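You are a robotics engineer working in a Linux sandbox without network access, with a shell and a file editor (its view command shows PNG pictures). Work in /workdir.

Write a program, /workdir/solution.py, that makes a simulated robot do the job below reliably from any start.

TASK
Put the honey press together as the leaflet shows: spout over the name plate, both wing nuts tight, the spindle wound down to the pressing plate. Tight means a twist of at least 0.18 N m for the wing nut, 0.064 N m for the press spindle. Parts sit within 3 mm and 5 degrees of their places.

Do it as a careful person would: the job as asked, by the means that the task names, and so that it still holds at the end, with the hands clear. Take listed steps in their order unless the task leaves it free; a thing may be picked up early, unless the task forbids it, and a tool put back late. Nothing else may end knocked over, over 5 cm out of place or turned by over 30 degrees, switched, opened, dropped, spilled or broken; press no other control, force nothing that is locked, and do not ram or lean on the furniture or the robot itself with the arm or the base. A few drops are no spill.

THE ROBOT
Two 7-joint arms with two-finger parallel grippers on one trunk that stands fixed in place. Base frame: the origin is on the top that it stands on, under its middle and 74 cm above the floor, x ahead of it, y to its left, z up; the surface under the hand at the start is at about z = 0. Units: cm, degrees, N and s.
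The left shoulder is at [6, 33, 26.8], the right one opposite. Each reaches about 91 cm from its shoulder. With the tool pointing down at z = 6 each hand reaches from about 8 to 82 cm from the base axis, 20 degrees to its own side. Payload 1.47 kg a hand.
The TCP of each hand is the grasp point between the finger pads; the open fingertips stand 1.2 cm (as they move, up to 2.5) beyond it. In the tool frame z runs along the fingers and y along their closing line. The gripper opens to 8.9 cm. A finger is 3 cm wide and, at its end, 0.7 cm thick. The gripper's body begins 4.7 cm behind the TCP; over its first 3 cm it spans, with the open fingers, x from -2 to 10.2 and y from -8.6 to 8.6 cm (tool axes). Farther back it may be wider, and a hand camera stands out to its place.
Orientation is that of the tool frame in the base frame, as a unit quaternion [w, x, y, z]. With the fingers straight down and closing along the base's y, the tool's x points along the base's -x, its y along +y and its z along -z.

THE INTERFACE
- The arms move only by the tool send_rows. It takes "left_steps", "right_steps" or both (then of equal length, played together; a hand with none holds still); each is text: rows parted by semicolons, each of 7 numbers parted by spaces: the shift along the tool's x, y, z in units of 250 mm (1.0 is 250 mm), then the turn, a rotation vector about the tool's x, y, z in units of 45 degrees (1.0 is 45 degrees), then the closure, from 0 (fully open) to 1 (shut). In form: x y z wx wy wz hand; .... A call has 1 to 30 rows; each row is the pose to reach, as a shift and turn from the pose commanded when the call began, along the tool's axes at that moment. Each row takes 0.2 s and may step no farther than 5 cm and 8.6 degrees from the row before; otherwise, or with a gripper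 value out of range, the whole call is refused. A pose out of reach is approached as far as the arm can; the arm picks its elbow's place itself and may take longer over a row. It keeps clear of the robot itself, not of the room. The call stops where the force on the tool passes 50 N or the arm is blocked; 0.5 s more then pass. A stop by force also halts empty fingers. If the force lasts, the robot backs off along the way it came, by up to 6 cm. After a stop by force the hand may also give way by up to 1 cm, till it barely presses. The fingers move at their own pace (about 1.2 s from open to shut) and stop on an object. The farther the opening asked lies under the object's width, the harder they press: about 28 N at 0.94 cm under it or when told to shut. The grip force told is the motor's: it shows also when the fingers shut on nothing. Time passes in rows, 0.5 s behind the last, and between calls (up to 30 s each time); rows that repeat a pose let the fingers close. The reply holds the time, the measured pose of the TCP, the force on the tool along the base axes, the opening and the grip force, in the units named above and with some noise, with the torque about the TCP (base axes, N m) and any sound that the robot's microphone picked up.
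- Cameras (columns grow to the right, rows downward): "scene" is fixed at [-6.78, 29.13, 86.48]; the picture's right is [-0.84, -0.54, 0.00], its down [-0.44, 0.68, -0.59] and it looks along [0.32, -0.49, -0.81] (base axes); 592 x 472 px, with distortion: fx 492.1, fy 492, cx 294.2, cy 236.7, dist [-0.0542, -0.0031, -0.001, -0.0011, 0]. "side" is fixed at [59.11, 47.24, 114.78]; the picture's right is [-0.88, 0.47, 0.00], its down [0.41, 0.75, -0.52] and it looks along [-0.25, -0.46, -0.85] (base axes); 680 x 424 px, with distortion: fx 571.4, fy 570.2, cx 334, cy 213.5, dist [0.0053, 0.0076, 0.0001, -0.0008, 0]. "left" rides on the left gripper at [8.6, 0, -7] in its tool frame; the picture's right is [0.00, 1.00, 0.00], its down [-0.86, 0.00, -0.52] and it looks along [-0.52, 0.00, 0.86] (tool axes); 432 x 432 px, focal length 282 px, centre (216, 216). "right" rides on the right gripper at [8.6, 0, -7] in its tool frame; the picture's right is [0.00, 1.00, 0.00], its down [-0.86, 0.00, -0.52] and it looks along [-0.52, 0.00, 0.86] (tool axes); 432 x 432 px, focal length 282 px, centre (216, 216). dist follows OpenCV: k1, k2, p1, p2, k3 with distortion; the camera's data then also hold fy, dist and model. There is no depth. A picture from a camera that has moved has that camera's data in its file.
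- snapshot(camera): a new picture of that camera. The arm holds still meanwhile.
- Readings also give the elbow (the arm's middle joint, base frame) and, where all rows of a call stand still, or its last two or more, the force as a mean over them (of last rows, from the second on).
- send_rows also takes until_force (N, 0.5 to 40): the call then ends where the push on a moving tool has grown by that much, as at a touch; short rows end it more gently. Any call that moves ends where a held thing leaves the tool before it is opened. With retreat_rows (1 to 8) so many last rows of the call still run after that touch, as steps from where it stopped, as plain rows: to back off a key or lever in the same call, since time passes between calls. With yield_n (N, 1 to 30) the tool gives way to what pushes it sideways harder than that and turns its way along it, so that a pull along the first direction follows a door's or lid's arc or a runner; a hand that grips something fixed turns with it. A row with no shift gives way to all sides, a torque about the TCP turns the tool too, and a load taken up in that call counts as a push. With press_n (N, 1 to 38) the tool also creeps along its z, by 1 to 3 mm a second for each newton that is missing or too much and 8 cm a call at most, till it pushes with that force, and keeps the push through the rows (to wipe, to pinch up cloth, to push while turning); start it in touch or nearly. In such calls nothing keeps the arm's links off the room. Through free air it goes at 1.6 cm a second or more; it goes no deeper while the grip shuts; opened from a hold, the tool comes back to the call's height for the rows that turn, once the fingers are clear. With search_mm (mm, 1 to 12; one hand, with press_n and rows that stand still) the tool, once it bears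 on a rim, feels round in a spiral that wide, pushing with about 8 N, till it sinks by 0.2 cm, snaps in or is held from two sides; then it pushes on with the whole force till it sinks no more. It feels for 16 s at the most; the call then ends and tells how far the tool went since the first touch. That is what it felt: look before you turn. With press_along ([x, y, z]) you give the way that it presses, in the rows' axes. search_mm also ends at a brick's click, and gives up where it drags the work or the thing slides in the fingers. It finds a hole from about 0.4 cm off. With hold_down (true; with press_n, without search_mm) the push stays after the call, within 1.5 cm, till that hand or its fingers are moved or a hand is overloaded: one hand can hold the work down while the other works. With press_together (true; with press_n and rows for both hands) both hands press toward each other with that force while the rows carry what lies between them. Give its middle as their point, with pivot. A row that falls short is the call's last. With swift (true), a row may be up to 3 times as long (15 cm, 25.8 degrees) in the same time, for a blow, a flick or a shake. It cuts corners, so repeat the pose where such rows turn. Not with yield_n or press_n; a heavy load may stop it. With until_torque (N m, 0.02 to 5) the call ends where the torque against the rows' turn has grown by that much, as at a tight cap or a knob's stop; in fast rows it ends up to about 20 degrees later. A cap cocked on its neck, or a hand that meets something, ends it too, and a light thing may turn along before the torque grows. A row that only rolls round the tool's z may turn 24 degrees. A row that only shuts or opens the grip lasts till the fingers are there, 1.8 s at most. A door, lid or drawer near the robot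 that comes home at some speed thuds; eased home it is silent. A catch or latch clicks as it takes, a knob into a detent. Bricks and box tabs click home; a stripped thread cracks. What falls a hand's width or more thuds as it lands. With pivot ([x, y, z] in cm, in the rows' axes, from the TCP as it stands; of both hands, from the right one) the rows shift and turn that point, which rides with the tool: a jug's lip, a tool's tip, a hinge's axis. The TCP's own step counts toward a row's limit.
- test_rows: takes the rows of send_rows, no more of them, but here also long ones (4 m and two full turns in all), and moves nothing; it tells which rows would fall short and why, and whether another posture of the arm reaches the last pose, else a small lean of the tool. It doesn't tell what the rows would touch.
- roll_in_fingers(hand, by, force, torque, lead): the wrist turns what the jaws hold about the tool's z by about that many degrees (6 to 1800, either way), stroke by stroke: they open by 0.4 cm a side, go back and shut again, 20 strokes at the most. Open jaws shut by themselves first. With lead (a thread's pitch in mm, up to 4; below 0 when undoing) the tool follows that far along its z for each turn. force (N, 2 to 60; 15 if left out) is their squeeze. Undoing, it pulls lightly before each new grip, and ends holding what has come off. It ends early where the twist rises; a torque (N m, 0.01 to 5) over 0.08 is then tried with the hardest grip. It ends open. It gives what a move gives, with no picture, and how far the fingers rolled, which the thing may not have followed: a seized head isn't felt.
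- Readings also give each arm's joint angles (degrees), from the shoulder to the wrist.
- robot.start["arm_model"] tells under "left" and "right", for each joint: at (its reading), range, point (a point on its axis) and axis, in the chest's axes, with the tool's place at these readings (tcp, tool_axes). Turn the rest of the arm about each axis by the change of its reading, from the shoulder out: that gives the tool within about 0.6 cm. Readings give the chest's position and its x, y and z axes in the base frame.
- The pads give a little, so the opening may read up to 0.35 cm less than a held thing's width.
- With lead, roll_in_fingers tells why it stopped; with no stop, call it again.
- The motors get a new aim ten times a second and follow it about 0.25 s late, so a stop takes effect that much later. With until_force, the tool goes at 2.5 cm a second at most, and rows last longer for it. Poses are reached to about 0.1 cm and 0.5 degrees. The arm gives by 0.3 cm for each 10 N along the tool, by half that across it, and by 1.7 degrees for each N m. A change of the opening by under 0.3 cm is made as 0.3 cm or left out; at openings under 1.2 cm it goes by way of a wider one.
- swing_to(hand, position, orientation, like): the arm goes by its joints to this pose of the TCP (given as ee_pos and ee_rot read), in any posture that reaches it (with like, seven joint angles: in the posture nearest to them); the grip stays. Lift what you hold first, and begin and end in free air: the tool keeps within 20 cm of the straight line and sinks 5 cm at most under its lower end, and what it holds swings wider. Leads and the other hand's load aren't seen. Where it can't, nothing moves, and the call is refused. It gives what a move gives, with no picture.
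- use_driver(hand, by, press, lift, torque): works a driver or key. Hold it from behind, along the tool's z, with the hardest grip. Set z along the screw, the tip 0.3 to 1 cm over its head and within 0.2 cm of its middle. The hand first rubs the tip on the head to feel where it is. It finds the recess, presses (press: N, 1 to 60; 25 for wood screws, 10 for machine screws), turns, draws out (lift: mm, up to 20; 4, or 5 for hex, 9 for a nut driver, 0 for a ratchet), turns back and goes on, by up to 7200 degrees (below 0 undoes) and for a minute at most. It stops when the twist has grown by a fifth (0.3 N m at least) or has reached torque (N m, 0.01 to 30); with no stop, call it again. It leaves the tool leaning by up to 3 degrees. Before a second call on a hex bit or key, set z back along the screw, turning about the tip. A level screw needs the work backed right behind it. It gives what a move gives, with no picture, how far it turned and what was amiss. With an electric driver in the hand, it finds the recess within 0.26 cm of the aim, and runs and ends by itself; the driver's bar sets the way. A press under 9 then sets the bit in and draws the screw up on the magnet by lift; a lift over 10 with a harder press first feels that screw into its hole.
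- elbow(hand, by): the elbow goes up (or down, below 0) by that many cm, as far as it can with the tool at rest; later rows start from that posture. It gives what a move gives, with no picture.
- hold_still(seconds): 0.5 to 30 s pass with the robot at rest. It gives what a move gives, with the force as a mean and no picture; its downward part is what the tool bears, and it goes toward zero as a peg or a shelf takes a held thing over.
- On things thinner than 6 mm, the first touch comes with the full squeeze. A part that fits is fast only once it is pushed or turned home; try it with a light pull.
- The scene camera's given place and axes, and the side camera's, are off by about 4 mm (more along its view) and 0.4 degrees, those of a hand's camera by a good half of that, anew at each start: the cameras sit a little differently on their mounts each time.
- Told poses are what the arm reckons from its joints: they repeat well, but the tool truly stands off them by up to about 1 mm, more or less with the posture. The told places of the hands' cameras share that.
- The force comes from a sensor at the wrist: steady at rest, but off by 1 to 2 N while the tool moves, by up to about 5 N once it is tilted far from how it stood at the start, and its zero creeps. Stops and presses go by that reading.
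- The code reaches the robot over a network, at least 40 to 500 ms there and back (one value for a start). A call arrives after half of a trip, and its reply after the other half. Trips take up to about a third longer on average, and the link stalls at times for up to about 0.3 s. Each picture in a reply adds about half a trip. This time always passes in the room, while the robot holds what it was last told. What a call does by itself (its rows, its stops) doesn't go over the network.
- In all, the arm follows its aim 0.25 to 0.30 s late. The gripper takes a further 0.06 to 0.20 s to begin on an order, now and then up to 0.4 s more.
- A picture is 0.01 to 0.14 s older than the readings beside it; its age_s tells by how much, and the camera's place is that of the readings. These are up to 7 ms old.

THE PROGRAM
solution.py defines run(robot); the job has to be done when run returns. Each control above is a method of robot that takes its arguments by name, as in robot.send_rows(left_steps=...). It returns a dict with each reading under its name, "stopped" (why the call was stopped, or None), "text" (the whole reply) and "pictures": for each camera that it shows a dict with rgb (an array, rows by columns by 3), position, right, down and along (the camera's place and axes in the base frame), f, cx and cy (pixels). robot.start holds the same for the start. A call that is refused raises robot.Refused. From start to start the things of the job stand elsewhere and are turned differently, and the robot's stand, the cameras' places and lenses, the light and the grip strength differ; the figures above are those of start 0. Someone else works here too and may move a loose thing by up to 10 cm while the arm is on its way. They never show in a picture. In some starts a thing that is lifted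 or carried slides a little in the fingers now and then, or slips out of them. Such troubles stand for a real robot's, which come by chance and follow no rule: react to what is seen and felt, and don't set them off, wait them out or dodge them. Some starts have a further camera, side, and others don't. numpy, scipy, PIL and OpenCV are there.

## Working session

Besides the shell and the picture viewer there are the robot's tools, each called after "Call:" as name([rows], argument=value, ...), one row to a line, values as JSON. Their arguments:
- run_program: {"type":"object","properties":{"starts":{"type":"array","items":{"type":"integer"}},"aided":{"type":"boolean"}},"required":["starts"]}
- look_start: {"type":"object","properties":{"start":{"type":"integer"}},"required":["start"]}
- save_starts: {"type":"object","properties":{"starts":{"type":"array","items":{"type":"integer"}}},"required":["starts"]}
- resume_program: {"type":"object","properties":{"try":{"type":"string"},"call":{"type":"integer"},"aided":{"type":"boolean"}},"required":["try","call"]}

Start 0 reads:
time: 0.0
left_ee_pos: [45.96, 5.5, 22.7]
left_ee_rot: [0.0, 0.0, 1.0, 0.0]
left_force: [0.0, 0.0, 0.0]
left_ft_torque: [0.0, 0.0, 0.0]
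left_gripper_width: 8.88
left_grasp_force: 0.2
left_joint angles: [27.7, 3.1, 7.0, 113.6, -0.4, 63.4, -145.2]
left_elbow: [11.7, 29.28, 55.79]
right_ee_pos: [44.49, -33.61, 31.57]
right_ee_rot: [0.002, 0.001, 1.0, 0.0]
right_force: [0.0, 0.0, 0.0]
right_ft_torque: [0.0, 0.0, 0.0]
right_gripper_width: 8.88
right_grasp_force: 0.1
right_joint angles: [-57.1, -28.3, 44.7, 120.4, 19.8, 80.8, 160.9]
right_elbow: [3.31, -22.12, 54.4]
chest position: [-0.0, 0.01, 26.8]
chest axes: [[1.0, 0.0, 0.0], [0.0, 1.0, 0.0], [0.0, 0.0, 1.0]]
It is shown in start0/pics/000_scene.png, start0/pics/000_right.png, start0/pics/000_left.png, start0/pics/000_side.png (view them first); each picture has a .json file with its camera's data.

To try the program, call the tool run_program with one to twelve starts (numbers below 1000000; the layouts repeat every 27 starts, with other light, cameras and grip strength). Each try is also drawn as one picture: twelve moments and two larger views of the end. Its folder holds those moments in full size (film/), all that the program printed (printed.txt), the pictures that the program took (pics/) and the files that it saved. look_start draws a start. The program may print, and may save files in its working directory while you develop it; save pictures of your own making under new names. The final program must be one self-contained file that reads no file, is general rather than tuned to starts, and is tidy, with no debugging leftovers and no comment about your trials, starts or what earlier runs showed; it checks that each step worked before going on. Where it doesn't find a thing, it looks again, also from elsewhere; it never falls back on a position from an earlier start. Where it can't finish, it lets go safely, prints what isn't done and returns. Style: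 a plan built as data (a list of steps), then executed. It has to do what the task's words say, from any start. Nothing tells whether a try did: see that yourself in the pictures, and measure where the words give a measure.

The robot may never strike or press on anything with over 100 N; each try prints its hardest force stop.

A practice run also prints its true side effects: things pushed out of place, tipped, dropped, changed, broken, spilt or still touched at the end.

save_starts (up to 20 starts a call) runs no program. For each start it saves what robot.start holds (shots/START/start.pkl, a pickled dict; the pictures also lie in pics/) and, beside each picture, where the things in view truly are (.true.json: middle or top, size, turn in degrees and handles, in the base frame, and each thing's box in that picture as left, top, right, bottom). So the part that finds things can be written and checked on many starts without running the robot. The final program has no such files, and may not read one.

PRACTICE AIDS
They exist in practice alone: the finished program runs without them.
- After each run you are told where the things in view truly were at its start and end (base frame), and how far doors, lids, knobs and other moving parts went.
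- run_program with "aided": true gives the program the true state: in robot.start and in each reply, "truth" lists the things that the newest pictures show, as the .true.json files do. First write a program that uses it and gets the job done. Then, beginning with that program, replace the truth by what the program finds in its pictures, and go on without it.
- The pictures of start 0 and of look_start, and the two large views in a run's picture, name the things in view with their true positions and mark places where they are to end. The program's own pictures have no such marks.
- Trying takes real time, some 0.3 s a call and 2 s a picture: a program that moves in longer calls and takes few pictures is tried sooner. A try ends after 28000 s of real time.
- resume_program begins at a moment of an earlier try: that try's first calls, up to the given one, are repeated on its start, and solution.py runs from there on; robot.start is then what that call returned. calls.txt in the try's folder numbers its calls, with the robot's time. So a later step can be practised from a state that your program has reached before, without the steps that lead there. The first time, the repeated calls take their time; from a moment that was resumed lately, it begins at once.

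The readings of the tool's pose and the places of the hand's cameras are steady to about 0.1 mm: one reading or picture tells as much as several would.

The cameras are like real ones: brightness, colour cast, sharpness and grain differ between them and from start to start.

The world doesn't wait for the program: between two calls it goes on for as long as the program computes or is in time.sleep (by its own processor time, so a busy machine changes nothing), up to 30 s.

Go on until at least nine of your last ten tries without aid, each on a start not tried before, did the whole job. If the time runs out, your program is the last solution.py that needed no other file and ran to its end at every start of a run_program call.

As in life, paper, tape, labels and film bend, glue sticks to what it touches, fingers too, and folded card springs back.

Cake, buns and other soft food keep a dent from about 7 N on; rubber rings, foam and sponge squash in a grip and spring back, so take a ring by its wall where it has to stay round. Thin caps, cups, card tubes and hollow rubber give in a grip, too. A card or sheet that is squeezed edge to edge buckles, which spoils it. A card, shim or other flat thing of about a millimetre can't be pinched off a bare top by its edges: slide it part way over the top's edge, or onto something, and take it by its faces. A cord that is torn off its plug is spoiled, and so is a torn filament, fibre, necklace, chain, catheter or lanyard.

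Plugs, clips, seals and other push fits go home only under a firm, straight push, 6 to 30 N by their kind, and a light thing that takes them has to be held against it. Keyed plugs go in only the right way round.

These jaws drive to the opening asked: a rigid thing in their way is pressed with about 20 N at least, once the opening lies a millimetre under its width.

```bash
cd /workdir; ls -laR . | head -50; for f in start0/pics/*.json; do echo $f; cat $f; echo; done; nproc; free -g; python3 -V; pip list 2>/dev/null
```

```text
.:
total 16
drwxr-xr-x  4 agent agent 4096 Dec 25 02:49 .
drwxr-xr-x 22 root  root  4096 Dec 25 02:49 ..
drwxr-xr-x  2 agent agent 4096 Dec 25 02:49 pics
drwxr-xr-x  3 agent agent 4096 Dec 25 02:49 start0

./pics:
total 8
drwxr-xr-x 2 agent agent 4096 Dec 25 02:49 .
drwxr-xr-x 4 agent agent 4096 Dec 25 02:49 ..

./start0:
total 12
drwxr-xr-x 3 agent agent 4096 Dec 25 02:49 .
drwxr-xr-x 4 agent agent 4096 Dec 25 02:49 ..
drwxr-xr-x 2 agent agent 4096 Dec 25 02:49 pics

./start0/pics:
total 1224
drwxr-xr-x 2 agent agent   4096 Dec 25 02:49 .
drwxr-xr-x 3 agent agent   4096 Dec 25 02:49 ..
-rw-r--r-- 1 agent agent    191 Jan  1  1970 000_left.json
-rw-r--r-- 1 agent agent 283983 Jan  1  1970 000_left.png
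-rw-r--r-- 1 agent agent    195 Jan  1  1970 000_right.json
-rw-r--r-- 1 agent agent 215784 Jan  1  1970 000_right.png
-rw-r--r-- 1 agent agent    273 Jan  1  1970 000_scene.json
-rw-r--r-- 1 agent agent 346043 Jan  1  1970 000_scene.png
-rw-r--r-- 1 agent agent    273 Jan  1  1970 000_side.json
-rw-r--r-- 1 agent agent 373952 Jan  1  1970 000_side.png
start0/pics/000_left.json
{"position": [37.25, 5.55, 29.63], "right": [-0.0003, 1.0, 0.0005], "down": [0.8562, -0.0001, 0.5167], "along": [0.5167, 0.0006, -0.8562], "f": 282.2, "cx": 216.0, "cy": 216.0, "age_s": 0.03}
start0/pics/000_right.json
{"position": [35.89, -33.58, 38.62], "right": [0.0013, 1.0, -0.0001], "down": [0.8544, -0.0011, 0.5197], "along": [0.5197, -0.0008, -0.8544], "f": 282.2, "cx": 216.0, "cy": 216.0, "age_s": 0.038}
start0/pics/000_scene.json
{"position": [-6.78, 29.13, 86.48], "right": [-0.8387, -0.5445, 0.0], "down": [-0.4415, 0.68, -0.5854], "along": [0.3187, -0.491, -0.8108], "f": 492.1, "cx": 294.2, "cy": 236.7, "fy": 492.0, "dist": [-0.0542, -0.0031, -0.001, -0.0011, 0], "model": "radial", "age_s": 0.109}
start0/pics/000_side.json
{"position": [59.11, 47.24, 114.78], "right": [-0.8801, 0.4747, 0.0], "down": [0.4051, 0.7511, -0.5213], "along": [-0.2474, -0.4588, -0.8534], "f": 571.4, "cx": 334.0, "cy": 213.5, "fy": 570.2, "dist": [0.0053, 0.0076, 0.0001, -0.0008, 0], "model": "radial", "age_s": 0.08}
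2
               total        used        free      shared  buff/cache   available
Mem:               3           0           3           0           0           3
Swap:              0           0           0
Python 3.13.15
```

View /workdir/start0/pics/000_scene.png

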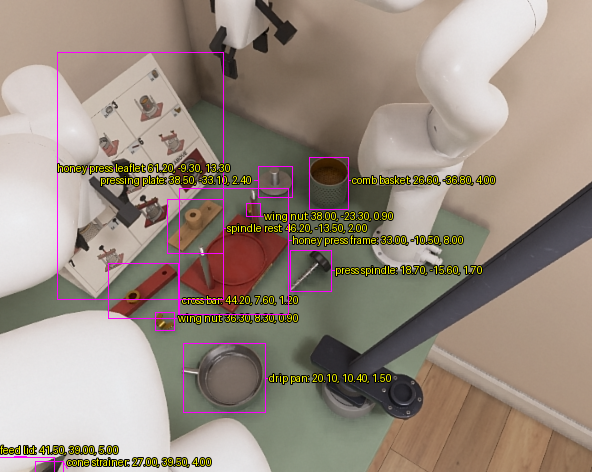

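View /workdir/start0/pics/000_side.png

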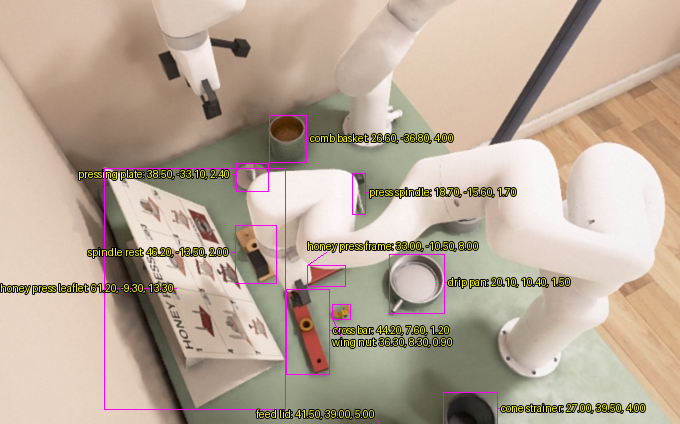

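View /workdir/start0/pics/000_left.png

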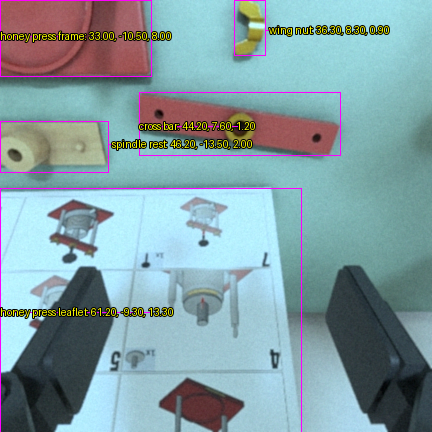

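View /workdir/start0/pics/000_right.png

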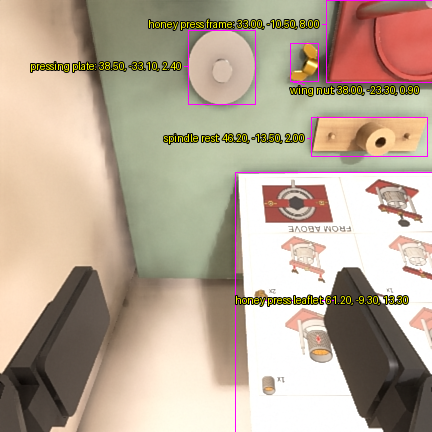

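Call:
save_starts(starts=[0,1,2,3,4,5,6,7,8,9,10,11,12,13])

```text
shots/0: start.pkl, pics/000_scene.true.json, pics/000_right.true.json, pics/000_left.true.json, pics/000_side.true.json
shots/1: start.pkl, pics/000_scene.true.json, pics/000_right.true.json, pics/000_left.true.json, pics/000_side.true.json
shots/2: start.pkl, pics/000_scene.true.json, pics/000_right.true.json, pics/000_left.true.json, pics/000_side.true.json
shots/3: start.pkl, pics/000_scene.true.json, pics/000_right.true.json, pics/000_left.true.json, pics/000_side.true.json
shots/4: start.pkl, pics/000_scene.true.json, pics/000_right.true.json, pics/000_left.true.json, pics/000_side.true.json
shots/5: start.pkl, pics/000_scene.true.json, pics/000_right.true.json, pics/000_left.true.json, pics/000_side.true.json
shots/6: start.pkl, pics/000_scene.true.json, pics/000_right.true.json, pics/000_left.true.json, pics/000_side.true.json
shots/7: start.pkl, pics/000_scene.true.json, pics/000_right.true.json, pics/000_left.true.json, pics/000_side.true.json
shots/8: start.pkl, pics/000_scene.true.json, pics/000_right.true.json, pics/000_left.true.json, pics/000_side.true.json
shots/9: start.pkl, pics/000_scene.true.json, pics/000_right.true.json, pics/000_left.true.json, pics/000_side.true.json
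shots/10: start.pkl, pics/000_scene.true.json, pics/000_right.true.json, pics/000_left.true.json, pics/000_side.true.json
shots/11: start.pkl, pics/000_scene.true.json, pics/000_right.true.json, pics/000_left.true.json, pics/000_side.true.json
shots/12: start.pkl, pics/000_scene.true.json, pics/000_right.true.json, pics/000_left.true.json, pics/000_side.true.json
shots/13: start.pkl, pics/000_scene.true.json, pics/000_right.true.json, pics/000_left.true.json, pics/000_side.true.json
```

```bash
cd /workdir; ls -R shots | head -40; python3 -c "
import numpy, scipy, PIL, cv2; print(numpy.__version__, scipy.__version__, PIL.__version__, cv2.__version__)"; python3 -c "import matplotlib" ; python3 -c "import torch"; python3 -c "import sklearn"; which gcc g++ cc
```

```text
shots:
0
1
10
11
12
13
2
3
4
5
6
7
8
9

shots/0:
pics
start.pkl

shots/0/pics:
000_left.json
000_left.png
000_left.true.json
000_right.json
000_right.png
000_right.true.json
000_scene.json
000_scene.png
000_scene.true.json
000_side.json
000_side.png
000_side.true.json

shots/1:
pics
start.pkl

shots/1/pics:
000_left.json
2.3.5 1.16.1 12.3.0 4.12.0Traceback (most recent call last):
  File "<string>", line 1, in <module>
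    import matplotlib
ModuleNotFoundError: No module named 'matplotlib'
Traceback (most recent call last):
  File "<string>", line 1, in <module>
    import torch
ModuleNotFoundError: No module named 'torch'
Traceback (most recent call last):
  File "<string>", line 1, in <module>
    import sklearn
ModuleNotFoundError: No module named 'sklearn'
which: no gcc in (/usr/local/sbin:/usr/local/bin:/usr/sbin:/usr/bin:/sbin:/bin)
which: no g++ in (/usr/local/sbin:/usr/local/bin:/usr/sbin:/usr/bin:/sbin:/bin)
which: no cc in (/usr/local/sbin:/usr/local/bin:/usr/sbin:/usr/bin:/sbin:/bin)
```

```bash
cd /workdir; cat shots/0/pics/000_scene.true.json; echo; python3 -c "
import pickle
s=pickle.load(open('shots/0/start.pkl','rb'))
for k,v in s.items():
    if k=='pictures':
        for c,p in v.items(): print(c,{a:(b.shape if a=='rgb' else b) for a,b in p.items()})
    else: print(k,':',v)
"
```

```text
{"time_s": 0.0, "things": [{"name": "drip pan", "centre": [20.1, 10.4, 1.5], "size": [11.6, 14.6, 3.0], "yaw": 114.0, "tilt": 0, "foot_top_z": [0.0, 3.0], "box": [183, 343, 265, 412]}, {"name": "comb basket", "centre": [26.6, -36.8, 4.0], "size": [8.6, 8.6, 8.0], "yaw": 175.0, "tilt": 0, "foot_top_z": [0.0, 8.0], "box": [309, 157, 348, 209]}, {"name": "pressing plate", "centre": [38.5, -33.1, 2.4], "size": [7.8, 7.8, 4.8], "yaw": -133.0, "tilt": 0, "foot_top_z": [0.0, 4.8], "box": [258, 166, 292, 197]}, {"name": "cross bar", "centre": [44.2, 7.6, 1.2], "size": [19.4, 3.0, 2.4], "yaw": 81.0, "tilt": 0, "foot_top_z": [0.0, 2.4], "box": [108, 263, 178, 318]}, {"name": "wing nut", "centre": [36.3, 8.3, 0.9], "size": [4.0, 1.8, 2.2], "yaw": -5.0, "tilt": 90, "foot_top_z": [0.0, 1.8], "box": [155, 312, 174, 330]}, {"name": "wing nut", "centre": [38.0, -23.3, 0.9], "size": [4.0, 1.8, 2.2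], "yaw": -21.0, "tilt": 90, "foot_top_z": [0.0, 1.8], "box": [246, 203, 260, 216]}, {"name": "press spindle", "centre": [18.7, -15.6, 1.7], "size": [5.0, 5.0, 9.2], "yaw": 1.0, "tilt": 75, "foot_top_z": [-3.0, 6.3], "box": [290, 250, 331, 291]}, {"name": "honey press leaflet", "centre": [61.2, -9.3, 13.3], "size": [42.0, 19.3, 26.5], "yaw": -89.0, "tilt": 0, "foot_top_z": [0.0, 26.5], "box": [57, 52, 223, 299]}, {"name": "spindle rest", "centre": [46.2, -13.5, 2.0], "size": [14.0, 4.4, 4.0], "yaw": -90.0, "tilt": 0, "foot_top_z": [0.0, 4.0], "box": [167, 199, 223, 253]}, {"name": "honey press frame", "centre": [33.0, -10.5, 8.0], "size": [20.0, 13.5, 16.0], "yaw": -90.0, "tilt": 0, "foot_top_z": [0.0, 16.0], "box": [179, 188, 288, 314]}, {"name": "feed lid", "centre": [41.5, 39.0, 5.0], "size": [12.5, 12.5, 10.0], "yaw": 90.0, "tilt": 0, "foot_top_z": [0.0, 10.0], "box": [-1, 457, 54, 480]}, {"name": "cone strainer", "centre": [27.0, 39.5, 4.0], "size": [9.4, 9.4, 8.0], "yaw": -90.0, "tilt": 0, "foot_top_z": [0.0, 8.0], "box": [35, 461, 63, 480]}]}
stopped : None
text : time: 0.0
left_ee_pos: [45.96, 5.5, 22.7]
left_ee_rot: [0.0, 0.0, 1.0, 0.0]
left_force: [0.0, 0.0, 0.0]
left_ft_torque: [0.0, 0.0, 0.0]
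left_gripper_width: 8.88
left_grasp_force: 0.2
left_joint angles: [27.7, 3.1, 7.0, 113.6, -0.4, 63.4, -145.2]
left_elbow: [11.7, 29.28, 55.79]
right_ee_pos: [44.49, -33.61, 31.57]
right_ee_rot: [0.002, 0.001, 1.0, 0.0]
right_force: [0.0, 0.0, 0.0]
right_ft_torque: [0.0, 0.0, 0.0]
right_gripper_width: 8.88
right_grasp_force: 0.1
right_joint angles: [-57.1, -28.3, 44.7, 120.4, 19.8, 80.8, 160.9]
right_elbow: [3.31, -22.12, 54.4]
chest position: [-0.0, 0.01, 26.8]
chest axes: [[1.0, 0.0, 0.0], [0.0, 1.0, 0.0], [0.0, 0.0, 1.0]]
time : 0.0
left_ee_pos : [45.96, 5.5, 22.7]
left_ee_rot : [0.0, 0.0, 1.0, 0.0]
left_force : [0.0, 0.0, 0.0]
left_ft_torque : [0.0, 0.0, 0.0]
left_gripper_width : 8.88
left_grasp_force : 0.2
left_joint angles : [27.7, 3.1, 7.0, 113.6, -0.4, 63.4, -145.2]
left_elbow : [11.7, 29.28, 55.79]
right_ee_pos : [44.49, -33.61, 31.57]
right_ee_rot : [0.002, 0.001, 1.0, 0.0]
right_force : [0.0, 0.0, 0.0]
right_ft_torque : [0.0, 0.0, 0.0]
right_gripper_width : 8.88
right_grasp_force : 0.1
right_joint angles : [-57.1, -28.3, 44.7, 120.4, 19.8, 80.8, 160.9]
right_elbow : [3.31, -22.12, 54.4]
chest position : [-0.0, 0.01, 26.8]
chest axes : [[1.0, 0.0, 0.0], [0.0, 1.0, 0.0], [0.0, 0.0, 1.0]]
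scene {'position': array([-6.78, 29.13, 86.48]), 'right': array([-0.8387, -0.5445,  0.    ]), 'down': array([-0.4415,  0.68  , -0.5854]), 'along': array([ 0.3187, -0.491 , -0.8108]), 'f': 492.1, 'cx': 294.2, 'cy': 236.7, 'fy': 492.0, 'dist': array([-0.0542, -0.0031, -0.001 , -0.0011,  0.    ]), 'model': 'radial', 'age_s': 0.109, 'rgb': (472, 592, 3)}
right {'position': array([ 35.89, -33.58,  38.62]), 'right': array([ 1.3e-03,  1.0e+00, -1.0e-04]), 'down': array([ 0.8544, -0.0011,  0.5197]), 'along': array([ 5.197e-01, -8.000e-04, -8.544e-01]), 'f': 282.2, 'cx': 216.0, 'cy': 216.0, 'age_s': 0.038, 'rgb': (432, 432, 3)}
left {'position': array([37.25,  5.55, 29.63]), 'right': array([-3.e-04,  1.e+00,  5.e-04]), 'down': array([ 8.562e-01, -1.000e-04,  5.167e-01]), 'along': array([ 5.167e-01,  6.000e-04, -8.562e-01]), 'f': 282.2, 'cx': 216.0, 'cy': 216.0, 'age_s': 0.03, 'rgb': (432, 432, 3)}
side {'position': array([ 59.11,  47.24, 114.78]), 'right': array([-0.8801,  0.4747,  0.    ]), 'down': array([ 0.4051,  0.7511, -0.5213]), 'along': array([-0.2474, -0.4588, -0.8534]), 'f': 571.4, 'cx': 334.0, 'cy': 213.5, 'fy': 570.2, 'dist': array([ 0.0053,  0.0076,  0.0001, -0.0008,  0.    ]), 'model': 'radial', 'age_s': 0.08, 'rgb': (424, 680, 3)}
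arm_model : {'left': {'at': [27.71, 3.05, 6.96, 113.56, -0.41, 63.4, -145.16], 'range': [[-175.0, 175.0], [-116.0, 118.0], [-175.0, 175.0], [-3.0, 181.0], [-175.0, 175.0], [-95.0, 178.0], [-175.0, 175.0]], 'point': [[6.0, 33.0, 0.0], [6.0, 33.0, 0.0], [7.38, 32.27, 29.26], [11.69, 29.29, 28.98], [39.71, 9.85, 20.58], [39.71, 9.85, 20.58], [45.94, 5.51, 10.89]], 'axis': [[0.0, 0.0, -1.0], [0.465, 0.8853, 0.0], [-0.0471, 0.0248, -0.9986], [0.5687, 0.8225, -0.0065], [-0.7339, 0.511, 0.4476], [0.5714, 0.8207, -0.0001], [-0.0001, 0.0001, 1.0]], 'slides': [False, False, False, False, False, False, False], 'tcp': [45.95, 5.51, -4.09], 'tool_axes': [[-1.0, 0.0, -0.0001], [0.0, 1.0, -0.0001], [0.0001, -0.0001, -1.0]]}, 'right': {'at': [-57.05, -28.28, 44.74, 120.45, 19.78, 80.82, 160.94], 'range': [[-175.0, 175.0], [-116.0, 118.0], [-175.0, 175.0], [-3.0, 181.0], [-175.0, 175.0], [-95.0, 178.0], [-175.0, 175.0]], 'point': [[6.0, -33.0, 0.0], [6.0, -33.0, 0.0], [-1.55, -21.35, 25.81], [3.34, -22.1, 27.57], [37.23, -31.1, 29.43], [37.23, -31.1, 29.43], [44.44, -33.6, 19.76]], 'axis': [[0.0, 0.0, 1.0], [0.8392, 0.5439, 0.0], [-0.2576, 0.3975, 0.8807], [0.259, 0.9065, -0.3334], [0.9331, -0.324, -0.1562], [0.3282, 0.9446, 0.0009], [0.0035, -0.0003, -1.0]], 'slides': [False, False, False, False, False, False, False], 'tcp': [44.5, -33.6, 4.78], 'tool_axes': [[-1.0, 0.0018, -0.0035], [0.0018, 1.0, -0.0003], [0.0035, -0.0003, -1.0]]}}
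```

Call:
save_starts(starts=[14,15,16,17,18,19,20,21,22,23,24,25,26])

```text
shots/14: start.pkl, pics/000_scene.true.json, pics/000_right.true.json, pics/000_left.true.json, pics/000_side.true.json
shots/15: start.pkl, pics/000_scene.true.json, pics/000_right.true.json, pics/000_left.true.json, pics/000_side.true.json
shots/16: start.pkl, pics/000_scene.true.json, pics/000_right.true.json, pics/000_left.true.json, pics/000_side.true.json
shots/17: start.pkl, pics/000_scene.true.json, pics/000_right.true.json, pics/000_left.true.json, pics/000_side.true.json
shots/18: start.pkl, pics/000_scene.true.json, pics/000_right.true.json, pics/000_left.true.json, pics/000_side.true.json
shots/19: start.pkl, pics/000_scene.true.json, pics/000_right.true.json, pics/000_left.true.json, pics/000_side.true.json
shots/20: start.pkl, pics/000_scene.true.json, pics/000_right.true.json, pics/000_left.true.json, pics/000_side.true.json
shots/21: start.pkl, pics/000_scene.true.json, pics/000_right.true.json, pics/000_left.true.json, pics/000_side.true.json
shots/22: start.pkl, pics/000_scene.true.json, pics/000_right.true.json, pics/000_left.true.json, pics/000_side.true.json
shots/23: start.pkl, pics/000_scene.true.json, pics/000_right.true.json, pics/000_left.true.json, pics/000_side.true.json
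shots/24: start.pkl, pics/000_scene.true.json, pics/000_right.true.json, pics/000_left.true.json, pics/000_side.true.json
shots/25: start.pkl, pics/000_scene.true.json, pics/000_right.true.json, pics/000_left.true.json, pics/000_side.true.json
shots/26: start.pkl, pics/000_scene.true.json, pics/000_right.true.json, pics/000_left.true.json, pics/000_side.true.json
```

```bash
cd /workdir; mkdir -p tools tmp; cat > tools/summ.py <<'E'
import json,glob,pickle,sys
for s in range(27):
    th={}
    for f in glob.glob(f'shots/{s}/pics/*.true.json'):
        for t in json.load(open(f))['things']:
            th[(t['name'],tuple(t['centre']))]=t
    st=pickle.load(open(f'shots/{s}/start.pkl','rb'))
    print('==',s,list(st['pictures']),'L',st['left_ee_pos'],'R',st['right_ee_pos'],'chest',st['chest position'], 'scene',st['pictures']['scene']['position'])
    for k in sorted(th):
        t=th[k]; print('   %-20s'%t['name'],t['centre'],t['size'],t['yaw'],t['tilt'])
E
python3 tools/summ.py | head -190
```

```text
== 0 ['scene', 'right', 'left', 'side'] L [45.96, 5.5, 22.7] R [44.49, -33.61, 31.57] chest [-0.0, 0.01, 26.8] scene [-6.78 29.13 86.48]
   comb basket          [26.6, -36.8, 4.0] [8.6, 8.6, 8.0] 175.0 0
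   cone strainer        [27.0, 39.5, 4.0] [9.4, 9.4, 8.0] -90.0 0
   cross bar            [44.2, 7.6, 1.2] [19.4, 3.0, 2.4] 81.0 0
   drip pan             [20.1, 10.4, 1.5] [11.6, 14.6, 3.0] 114.0 0
   feed lid             [41.5, 39.0, 5.0] [12.5, 12.5, 10.0] 90.0 0
   honey press frame    [33.0, -10.5, 8.0] [20.0, 13.5, 16.0] -90.0 0
   honey press leaflet  [61.2, -9.3, 13.3] [42.0, 19.3, 26.5] -89.0 0
   press spindle        [18.7, -15.6, 1.7] [5.0, 5.0, 9.2] 1.0 75
   pressing plate       [38.5, -33.1, 2.4] [7.8, 7.8, 4.8] -133.0 0
   spindle rest         [46.2, -13.5, 2.0] [14.0, 4.4, 4.0] -90.0 0
   wing nut             [36.3, 8.3, 0.9] [4.0, 1.8, 2.2] -5.0 90
   wing nut             [38.0, -23.3, 0.9] [4.0, 1.8, 2.2] -21.0 90
== 1 ['scene', 'right', 'left', 'side'] L [45.39, 9.06, 26.06] R [42.5, -31.21, 34.05] chest [-0.01, -0.02, 26.81] scene [ 10.39 165.8  140.76]
   comb basket          [17.5, -26.3, 4.0] [8.6, 8.6, 8.0] 115.0 0
   cone strainer        [27.0, 39.5, 4.0] [9.4, 9.4, 8.0] -90.0 0
   cross bar            [44.4, 10.2, 1.2] [19.4, 3.0, 2.4] -88.0 0
   drip pan             [29.4, 21.9, 1.5] [11.6, 14.6, 3.0] -161.0 0
   feed lid             [41.5, 39.0, 5.0] [12.5, 12.5, 10.0] 90.0 0
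   honey press frame    [33.0, -10.5, 8.0] [20.0, 13.5, 16.0] -90.0 0
   honey press leaflet  [60.8, 0.0, 13.3] [42.0, 19.3, 26.5] -90.0 0
   press spindle        [44.9, -23.8, 5.4] [5.0, 5.0, 9.2] 82.0 0
   pressing plate       [36.5, -39.2, 2.4] [7.8, 7.8, 4.8] -166.0 0
   spindle rest         [44.9, -23.8, 2.0] [14.0, 4.4, 4.0] -98.0 0
   wing nut             [31.7, 8.8, 0.9] [4.0, 1.8, 2.2] 45.0 90
   wing nut             [44.2, -28.7, 1.9] [4.0, 1.8, 2.2] 172.0 0
== 2 ['scene', 'right', 'left', 'side'] L [46.27, 0.89, 31.68] R [44.16, -36.95, 34.76] chest [-0.02, 0.0, 26.8] scene [-11.24  29.96  87.66]
   comb basket          [14.4, -20.7, 4.0] [8.6, 8.6, 8.0] 2.0 0
   cross bar            [37.0, 13.9, 1.2] [19.4, 3.0, 2.4] 85.0 0
   drip pan             [19.6, 10.3, 1.5] [11.6, 14.6, 3.0] 168.0 0
   honey press frame    [33.0, -10.5, 8.0] [20.0, 13.5, 16.0] -90.0 0
   honey press leaflet  [61.9, -10.5, 13.3] [42.0, 19.3, 26.5] -90.0 0
   press spindle        [46.1, -5.5, 2.0] [5.0, 5.0, 9.2] -145.0 81
   pressing plate       [28.7, -32.6, 2.4] [7.8, 7.8, 4.8] 28.0 0
   spindle rest         [46.2, -13.5, 2.0] [14.0, 4.4, 4.0] -90.0 0
   wing nut             [38.5, -29.0, 0.9] [4.0, 1.8, 2.2] 145.0 90
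   wing nut             [46.3, -31.4, 0.9] [4.0, 1.8, 2.2] -131.0 90
== 3 ['scene', 'right', 'left', 'side'] L [46.05, -4.61, 22.72] R [28.4, -36.58, 27.32] chest [-0.0, -0.01, 26.79] scene [-19.64  26.62  89.09]
   comb basket          [15.4, -20.8, 4.0] [8.6, 8.6, 8.0] -151.0 0
   cross bar            [46.0, 7.2, 1.2] [19.4, 3.0, 2.4] -82.0 0
   drip pan             [15.7, 8.6, 1.5] [11.6, 14.6, 3.0] 112.0 0
   honey press frame    [33.0, -10.5, 8.0] [20.0, 13.5, 16.0] -90.0 0
   honey press leaflet  [61.9, -10.5, 13.3] [42.0, 19.3, 26.5] -90.0 0
   press spindle        [44.8, -12.8, 5.4] [5.0, 5.0, 9.2] 89.0 0
   pressing plate       [46.6, -38.2, 2.4] [7.8, 7.8, 4.8] 160.0 0
   spindle rest         [44.8, -12.8, 2.0] [14.0, 4.4, 4.0] -91.0 0
   wing nut             [35.1, -40.8, 0.9] [4.0, 1.8, 2.2] 107.0 90
   wing nut             [37.9, -28.9, 0.9] [4.0, 1.8, 2.2] 147.0 90
== 4 ['scene', 'right', 'left', 'side'] L [54.52, 2.21, 26.38] R [45.23, -40.22, 27.9] chest [-0.01, -0.0, 26.8] scene [51.3  59.41 67.18]
   comb basket          [28.7, -29.9, 4.0] [8.6, 8.6, 8.0] -37.0 0
   cross bar            [45.3, 11.9, 1.2] [19.4, 3.0, 2.4] 80.0 0
   drip pan             [24.6, 16.5, 1.5] [11.6, 14.6, 3.0] -138.0 0
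   honey press frame    [33.0, -10.5, 8.0] [20.0, 13.5, 16.0] -90.0 0
   honey press leaflet  [61.9, -10.5, 13.3] [42.0, 19.3, 26.5] -90.0 0
   press spindle        [49.9, -9.7, 1.6] [5.0, 5.0, 9.2] 4.0 75
   pressing plate       [41.3, -36.4, 2.4] [7.8, 7.8, 4.8] 161.0 0
   spindle rest         [44.8, -14.6, 2.0] [14.0, 4.4, 4.0] -89.0 0
   wing nut             [19.2, -11.2, 0.9] [4.0, 1.8, 2.2] 67.0 90
   wing nut             [44.9, -27.6, 0.9] [4.0, 1.8, 2.2] -41.0 90
== 5 ['scene', 'right', 'left', 'side'] L [43.27, 16.38, 28.43] R [42.13, -19.16, 26.7] chest [-0.0, 0.01, 26.81] scene [21.02 56.15 74.47]
   comb basket          [26.6, -29.6, 4.0] [8.6, 8.6, 8.0] -146.0 0
   cone strainer        [27.0, 39.5, 4.0] [9.4, 9.4, 8.0] -90.0 0
   cross bar            [47.5, 11.6, 1.2] [19.4, 3.0, 2.4] -86.0 0
   drip pan             [31.6, 18.0, 1.5] [11.6, 14.6, 3.0] -89.0 0
   feed lid             [41.5, 39.0, 5.0] [12.5, 12.5, 10.0] 90.0 0
   honey press frame    [33.0, -10.5, 8.0] [20.0, 13.5, 16.0] -90.0 0
   honey press leaflet  [61.9, -10.5, 13.3] [42.0, 19.3, 26.5] -90.0 0
   press spindle        [24.4, 2.9, 1.7] [5.0, 5.0, 9.2] -102.0 75
   pressing plate       [42.5, -31.1, 2.4] [7.8, 7.8, 4.8] 71.0 0
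   spindle rest         [46.9, -9.1, 2.0] [14.0, 4.4, 4.0] -77.0 0
   wing nut             [45.8, -4.3, 1.9] [4.0, 1.8, 2.2] -167.0 0
   wing nut             [45.9, -12.4, 1.7] [4.0, 1.8, 2.2] -17.0 90
== 6 ['scene', 'right', 'left', 'side'] L [46.25, 1.56, 26.26] R [43.43, -40.9, 32.17] chest [0.0, -0.0, 26.8] scene [39.85 61.95 71.75]
   comb basket          [26.8, -39.9, 4.0] [8.6, 8.6, 8.0] 32.0 0
   cross bar            [46.2, 12.5, 1.2] [19.4, 3.0, 2.4] 94.0 0
   drip pan             [18.6, 15.1, 1.5] [11.6, 14.6, 3.0] -142.0 0
   feed lid             [41.5, 39.0, 5.0] [12.5, 12.5, 10.0] 90.0 0
   honey press frame    [33.0, -10.5, 8.0] [20.0, 13.5, 16.0] -90.0 0
   honey press leaflet  [61.1, -2.9, 13.3] [42.0, 19.3, 26.5] -89.0 0
   press spindle        [33.0, -28.2, 1.7] [5.0, 5.0, 9.2] -47.0 75
   pressing plate       [44.8, -27.1, 2.4] [7.8, 7.8, 4.8] -78.0 0
   spindle rest         [46.2, -13.5, 2.0] [14.0, 4.4, 4.0] -90.0 0
   wing nut             [23.1, -9.9, 0.9] [4.0, 1.8, 2.2] 87.0 90
   wing nut             [57.7, -35.9, 0.9] [4.0, 1.8, 2.2] 125.0 90
== 7 ['scene', 'right', 'left', 'side'] L [46.31, -0.38, 32.51] R [32.91, -39.02, 31.5] chest [-0.01, 0.02, 26.79] scene [55.06 87.57 80.68]
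   comb basket          [16.6, -22.8, 4.0] [8.6, 8.6, 8.0] -115.0 0
   cross bar            [35.9, 11.4, 1.2] [19.4, 3.0, 2.4] -80.0 0
   drip pan             [15.4, 2.8, 1.5] [11.6, 14.6, 3.0] 68.0 0
   feed lid             [41.5, 34.0, 5.0] [12.5, 12.5, 10.0] 90.0 0
   honey press frame    [33.0, -15.5, 8.0] [20.0, 13.5, 16.0] -90.0 0
   honey press leaflet  [61.5, -17.2, 13.3] [42.0, 19.3, 26.5] -90.0 0
   press spindle        [44.7, -9.8, 2.0] [5.0, 5.0, 9.2] 147.0 69
   pressing plate       [37.3, -41.3, 2.4] [7.8, 7.8, 4.8] 35.0 0
   spindle rest         [47.4, -14.3, 2.0] [14.0, 4.4, 4.0] -92.0 0
   wing nut             [33.7, -31.2, 0.9] [4.0, 1.8, 2.2] 2.0 90
   wing nut             [47.2, -19.3, 1.9] [4.0, 1.8, 2.2] 178.0 0
== 8 ['scene', 'right', 'left', 'side'] L [38.36, 7.88, 29.42] R [39.9, -23.39, 28.22] chest [0.01, 0.01, 26.78] scene [28.72 96.   79.3 ]
   comb basket          [38.4, -33.2, 4.0] [8.6, 8.6, 8.0] 75.0 0
   cone strainer        [27.0, 39.5, 4.0] [9.4, 9.4, 8.0] -90.0 0
   cross bar            [20.1, 4.1, 1.2] [19.4, 3.0, 2.4] 175.0 0
   drip pan             [33.1, 16.3, 1.5] [11.6, 14.6, 3.0] 69.0 0
   feed lid             [41.5, 39.0, 5.0] [12.5, 12.5, 10.0] 90.0 0
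   honey press frame    [33.0, -10.5, 8.0] [20.0, 13.5, 16.0] -90.0 0
   honey press leaflet  [61.4, -10.2, 13.3] [42.0, 19.3, 26.5] -91.0 0
   press spindle        [45.0, -20.3, 2.1] [5.0, 5.0, 9.2] -97.0 68
   pressing plate       [16.6, -8.8, 2.4] [7.8, 7.8, 4.8] -125.0 0
   spindle rest         [45.0, -12.9, 2.0] [14.0, 4.4, 4.0] -94.0 0
   wing nut             [24.5, -33.4, 0.9] [4.0, 1.8, 2.2] 35.0 90
   wing nut             [45.6, 2.4, 0.9] [4.0, 1.8, 2.2] 177.0 90
== 9 ['scene', 'right', 'left', 'side'] L [38.49, -7.21, 33.64] R [35.59, -39.88, 32.5] chest [-0.0, -0.01, 26.81] scene [29.95 58.27 71.67]
   comb basket          [24.6, -34.5, 4.0] [8.6, 8.6, 8.0] 127.0 0
   cross bar            [44.4, 11.3, 1.2] [19.4, 3.0, 2.4] -98.0 0
   drip pan             [18.7, 5.2, 1.5] [11.6, 14.6, 3.0] -112.0 0
   honey press frame    [33.0, -15.5, 8.0] [20.0, 13.5, 16.0] -90.0 0
   honey press leaflet  [61.9, -15.5, 13.3] [42.0, 19.3, 26.5] -90.0 0
   press spindle        [48.0, -15.8, 2.0] [5.0, 5.0, 9.2] 13.0 69
   pressing plate       [42.9, -41.2, 2.4] [7.8, 7.8, 4.8] -128.0 0
   spindle rest         [46.2, -18.5, 2.0] [14.0, 4.4, 4.0] -90.0 0
   wing nut             [21.7, -17.3, 0.9] [4.0, 1.8, 2.2] 116.0 90
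   wing nut             [46.0, -32.2, 0.9] [4.0, 1.8, 2.2] 157.0 90
== 10 ['scene', 'right', 'left', 'side'] L [46.03, -4.87, 22.7] R [54.98, -33.09, 22.69] chest [-0.0, 0.0, 26.8] scene [-19.88  31.65  65.44]
   comb basket          [20.1, -47.6, 4.0] [8.6, 8.6, 8.0] -6.0 0
   cone strainer        [22.0, 24.5, 4.0] [9.4, 9.4, 8.0] -90.0 0
   cross bar            [35.8, -3.6, 1.2] [19.4, 3.0, 2.4] -100.0 0
   drip pan             [17.6, -0.5, 1.5] [11.6, 14.6, 3.0] 165.0 0
   feed lid             [36.5, 24.0, 5.0] [12.5, 12.5, 10.0] 90.0 0
   honey press frame    [28.0, -25.5, 8.0] [20.0, 13.5, 16.0] -90.0 0
   honey press leaflet  [55.9, -29.2, 13.3] [42.0, 19.3, 26.5] -90.0 0
   press spindle        [41.1, -23.1, 5.4] [5.0, 5.0, 9.2] 86.0 0
   pressing plate       [36.5, -42.9, 2.4] [7.8, 7.8, 4.8] -27.0 0
   spindle rest         [41.1, -23.1, 2.0] [14.0, 4.4, 4.0] -94.0 0
   wing nut             [15.9, -27.8, 0.9] [4.0, 1.8, 2.2] -92.0 90
   wing nut             [43.0, -9.3, 0.9] [4.0, 1.8, 2.2] -78.0 90
== 11 ['scene', 'right', 'left', 'side'] L [38.86, 4.89, 30.06] R [46.19, -35.88, 32.64] chest [0.02, 0.01, 26.81] scene [39.18 53.64 72.3 ]
   comb basket          [18.7, -23.0, 4.0] [8.6, 8.6, 8.0] 168.0 0
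   cone strainer        [27.0, 39.5, 4.0] [9.4, 9.4, 8.0] -90.0 0
   cross bar            [43.3, 11.7, 1.2] [19.4, 3.0, 2.4] -92.0 0
   drip pan             [24.8, 11.0, 1.5] [11.6, 14.6, 3.0] -85.0 0
   feed lid             [41.5, 39.0, 5.0] [12.5, 12.5, 10.0] 90.0 0
   honey press frame    [33.0, -10.5, 8.0] [20.0, 13.5, 16.0] -90.0 0
   honey press leaflet  [61.1, -9.2, 13.3] [42.0, 19.3, 26.5] -90.0 0
   press spindle        [45.5, -11.3, 5.4] [5.0, 5.0, 9.2] 92.0 0
   pressing plate       [44.8, -27.6, 2.4] [7.8, 7.8, 4.8] -81.0 0
   spindle rest         [45.5, -11.3, 2.0] [14.0, 4.4, 4.0] -88.0 0
   wing nut             [20.8, -5.2, 0.9] [4.0, 1.8, 2.2] -67.0 90
   wing nut             [33.1, -39.5, 0.9] [4.0, 1.8, 2.2] -116.0 90
== 12 ['scene', 'right', 'left', 'side'] L [46.24, -1.52, 34.08] R [37.32, -39.74, 35.7] chest [-0.02, 0.01, 26.79] scene [22.49 68.   69.53]
   comb basket          [23.6, -40.9, 4.0] [8.6, 8.6, 8.0] -68.0 0
   cross bar            [14.3, -8.6, 1.2] [19.4, 3.0, 2.4] -85.0 0
   drip pan             [15.0, 18.3, 1.5] [11.6, 14.6, 3.0] -110.0 0
   honey press frame    [28.0, -15.5, 8.0] [20.0, 13.5, 16.0] -90.0 0
   honey press leaflet  [56.0, -16.9, 13.3] [42.0, 19.3, 26.5] -90.0 0
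   press spindle        [37.7, 3.1, 1.7] [5.0, 5.0, 9.2] 117.0 75
   pressing plate       [38.0, -34.9, 2.4] [7.8, 7.8, 4.8] -99.0 0
   spindle rest         [41.2, -18.5, 2.0] [14.0, 4.4, 4.0] -90.0 0
   wing nut             [11.3, -23.4, 0.9] [4.0, 1.8, 2.2] 24.0 90
   wing nut             [47.1, -43.1, 0.9] [4.0, 1.8, 2.2] -17.0 90
== 13 ['scene', 'right', 'left', 'side'] L [46.26, -0.27, 27.56] R [43.38, -33.04, 27.55] chest [-0.01, -0.02, 26.8] scene [-10.72  35.18  66.71]
   comb basket          [15.9, -50.1, 4.0] [8.6, 8.6, 8.0] 59.0 0
   cone strainer        [22.0, 24.5, 4.0] [9.4, 9.4, 8.0] -90.0 0
   cross bar            [42.7, -8.3, 1.2] [19.4, 3.0, 2.4] -81.0 0
   drip pan             [21.2, 2.2, 1.5] [11.6, 14.6, 3.0] -86.0 0
   feed lid             [36.5, 24.0, 5.0] [12.5, 12.5, 10.0] 90.0 0
   honey press frame    [28.0, -25.5, 8.0] [20.0, 13.5, 16.0] -90.0 0
   honey press leaflet  [56.9, -25.5, 13.3] [42.0, 19.3, 26.5] -90.0 0
   press spindle        [42.1, -28.1, 5.4] [5.0, 5.0, 9.2] 89.0 0
   pressing plate       [31.6, -48.2, 2.4] [7.8, 7.8, 4.8] -119.0 0
   spindle rest         [42.1, -28.1, 2.0] [14.0, 4.4, 4.0] -91.0 0
   wing nut             [17.9, -28.1, 0.9] [4.0, 1.8, 2.2] -88.0 90
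   wing nut             [41.5, -39.8, 0.9] [4.0, 1.8, 2.2] 167.0 90
== 14 ['scene', 'right', 'left', 'side'] L [38.74, -5.61, 32.12] R [54.96, -33.09, 21.63] chest [0.01, -0.0, 26.79] scene [-23.99  33.14 113.7 ]
   comb basket          [12.6, -19.2, 4.0] [8.6, 8.6, 8.0] -40.0 0
   cone strainer        [22.0, 24.5, 4.0] [9.4, 9.4, 8.0] -90.0 0
   cross bar            [39.8, -2.1, 1.2] [19.4, 3.0, 2.4] -97.0 0
   drip pan             [22.7, 5.3, 1.5] [11.6, 14.6, 3.0] 31.0 0
   feed lid             [36.5, 24.0, 5.0] [12.5, 12.5, 10.0] 90.0 0
   honey press frame    [28.0, -25.5, 8.0] [20.0, 13.5, 16.0] -90.0 0
   honey press leaflet  [56.9, -25.5, 13.3] [42.0, 19.3, 26.5] -90.0 0
   press spindle        [42.3, -26.6, 5.4] [5.0, 5.0, 9.2] 93.0 0
   pressing plate       [35.8, -47.9, 2.4] [7.8, 7.8, 4.8] 18.0 0
   spindle rest         [42.3, -26.6, 2.0] [14.0, 4.4, 4.0] -87.0 0
   wing nut             [40.6, -38.2, 0.9] [4.0, 1.8, 2.2] -46.0 90
   wing nut             [41.6, -18.6, 0.9] [4.0, 1.8, 2.2] -77.0 90
== 15 ['scene', 'right', 'left', 'side'] L [46.2, -3.53, 22.79] R [25.43, -38.68, 29.17] chest [0.01, 0.01, 26.81] scene [18.88 59.15 65.23]
   comb basket          [27.5, -38.7, 4.0] [8.6, 8.6, 8.0] -144.0 0
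   cross bar            [43.3, 9.2, 1.2] [19.4, 3.0, 2.4] -78.0 0
   drip pan             [17.0, -2.8, 1.5] [11.6, 14.6, 3.0] -180.0 0
   feed lid             [41.5, 34.0, 5.0] [12.5, 12.5, 10.0] 90.0 0
   honey press frame    [33.0, -15.5, 8.0] [20.0, 13.5, 16.0] -90.0 0
   honey press leaflet  [61.9, -15.5, 13.3] [42.0, 19.3, 26.5] -90.0 0
```

```bash
cd /workdir; cat > tools/mont.py <<'E'
import sys,cv2,numpy as np
def mont(files,out,cols,size=None,labels=None):
    ims=[cv2.imread(f) if isinstance(f,str) else f for f in files]
    if size is None: size=(max(i.shape[1] for i in ims),max(i.shape[0] for i in ims))
    t=[]
    for k,i in enumerate(ims):
        s=min(size[0]/i.shape[1],size[1]/i.shape[0])
        i=cv2.resize(i,None,fx=s,fy=s,interpolation=cv2.INTER_CUBIC if s>1 else cv2.INTER_AREA)
        c=np.zeros((size[1],size[0],3),np.uint8); c[:min(i.shape[0],size[1]),:min(i.shape[1],size[0])]=i[:size[1],:size[0]]
        if labels: cv2.putText(c,str(labels[k]),(4,16),0,0.55,(0,0,0),3); cv2.putText(c,str(labels[k]),(4,16),0,0.55,(0,255,255),1)
        t.append(c)
    while len(t)%cols: t.append(np.zeros_like(t[0]))
    cv2.imwrite(out,np.vstack([np.hstack(t[i:i+cols]) for i in range(0,len(t),cols)]))
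if __name__=='__main__':
    out,cols=sys.argv[1],int(sys.argv[2]); fs=sys.argv[3:]
    mont(fs,out,cols,labels=[f.split('/')[-1][:-4] for f in fs])
E
python3 -c "
import sys; sys.path.insert(0,'tools')
from mont import mont
mont([f'shots/{s}/pics/000_scene.png' for s in range(9)],'tmp/a.png',3,(600,470),list(range(9)))
mont([f'shots/{s}/pics/000_scene.png' for s in range(9,18)],'tmp/b.png',3,(600,470),list(range(9,18)))
mont([f'shots/{s}/pics/000_scene.png' for s in range(18,27)],'tmp/c.png',3,(600,470),list(range(18,27)))
"
```

```text
(no output)
```

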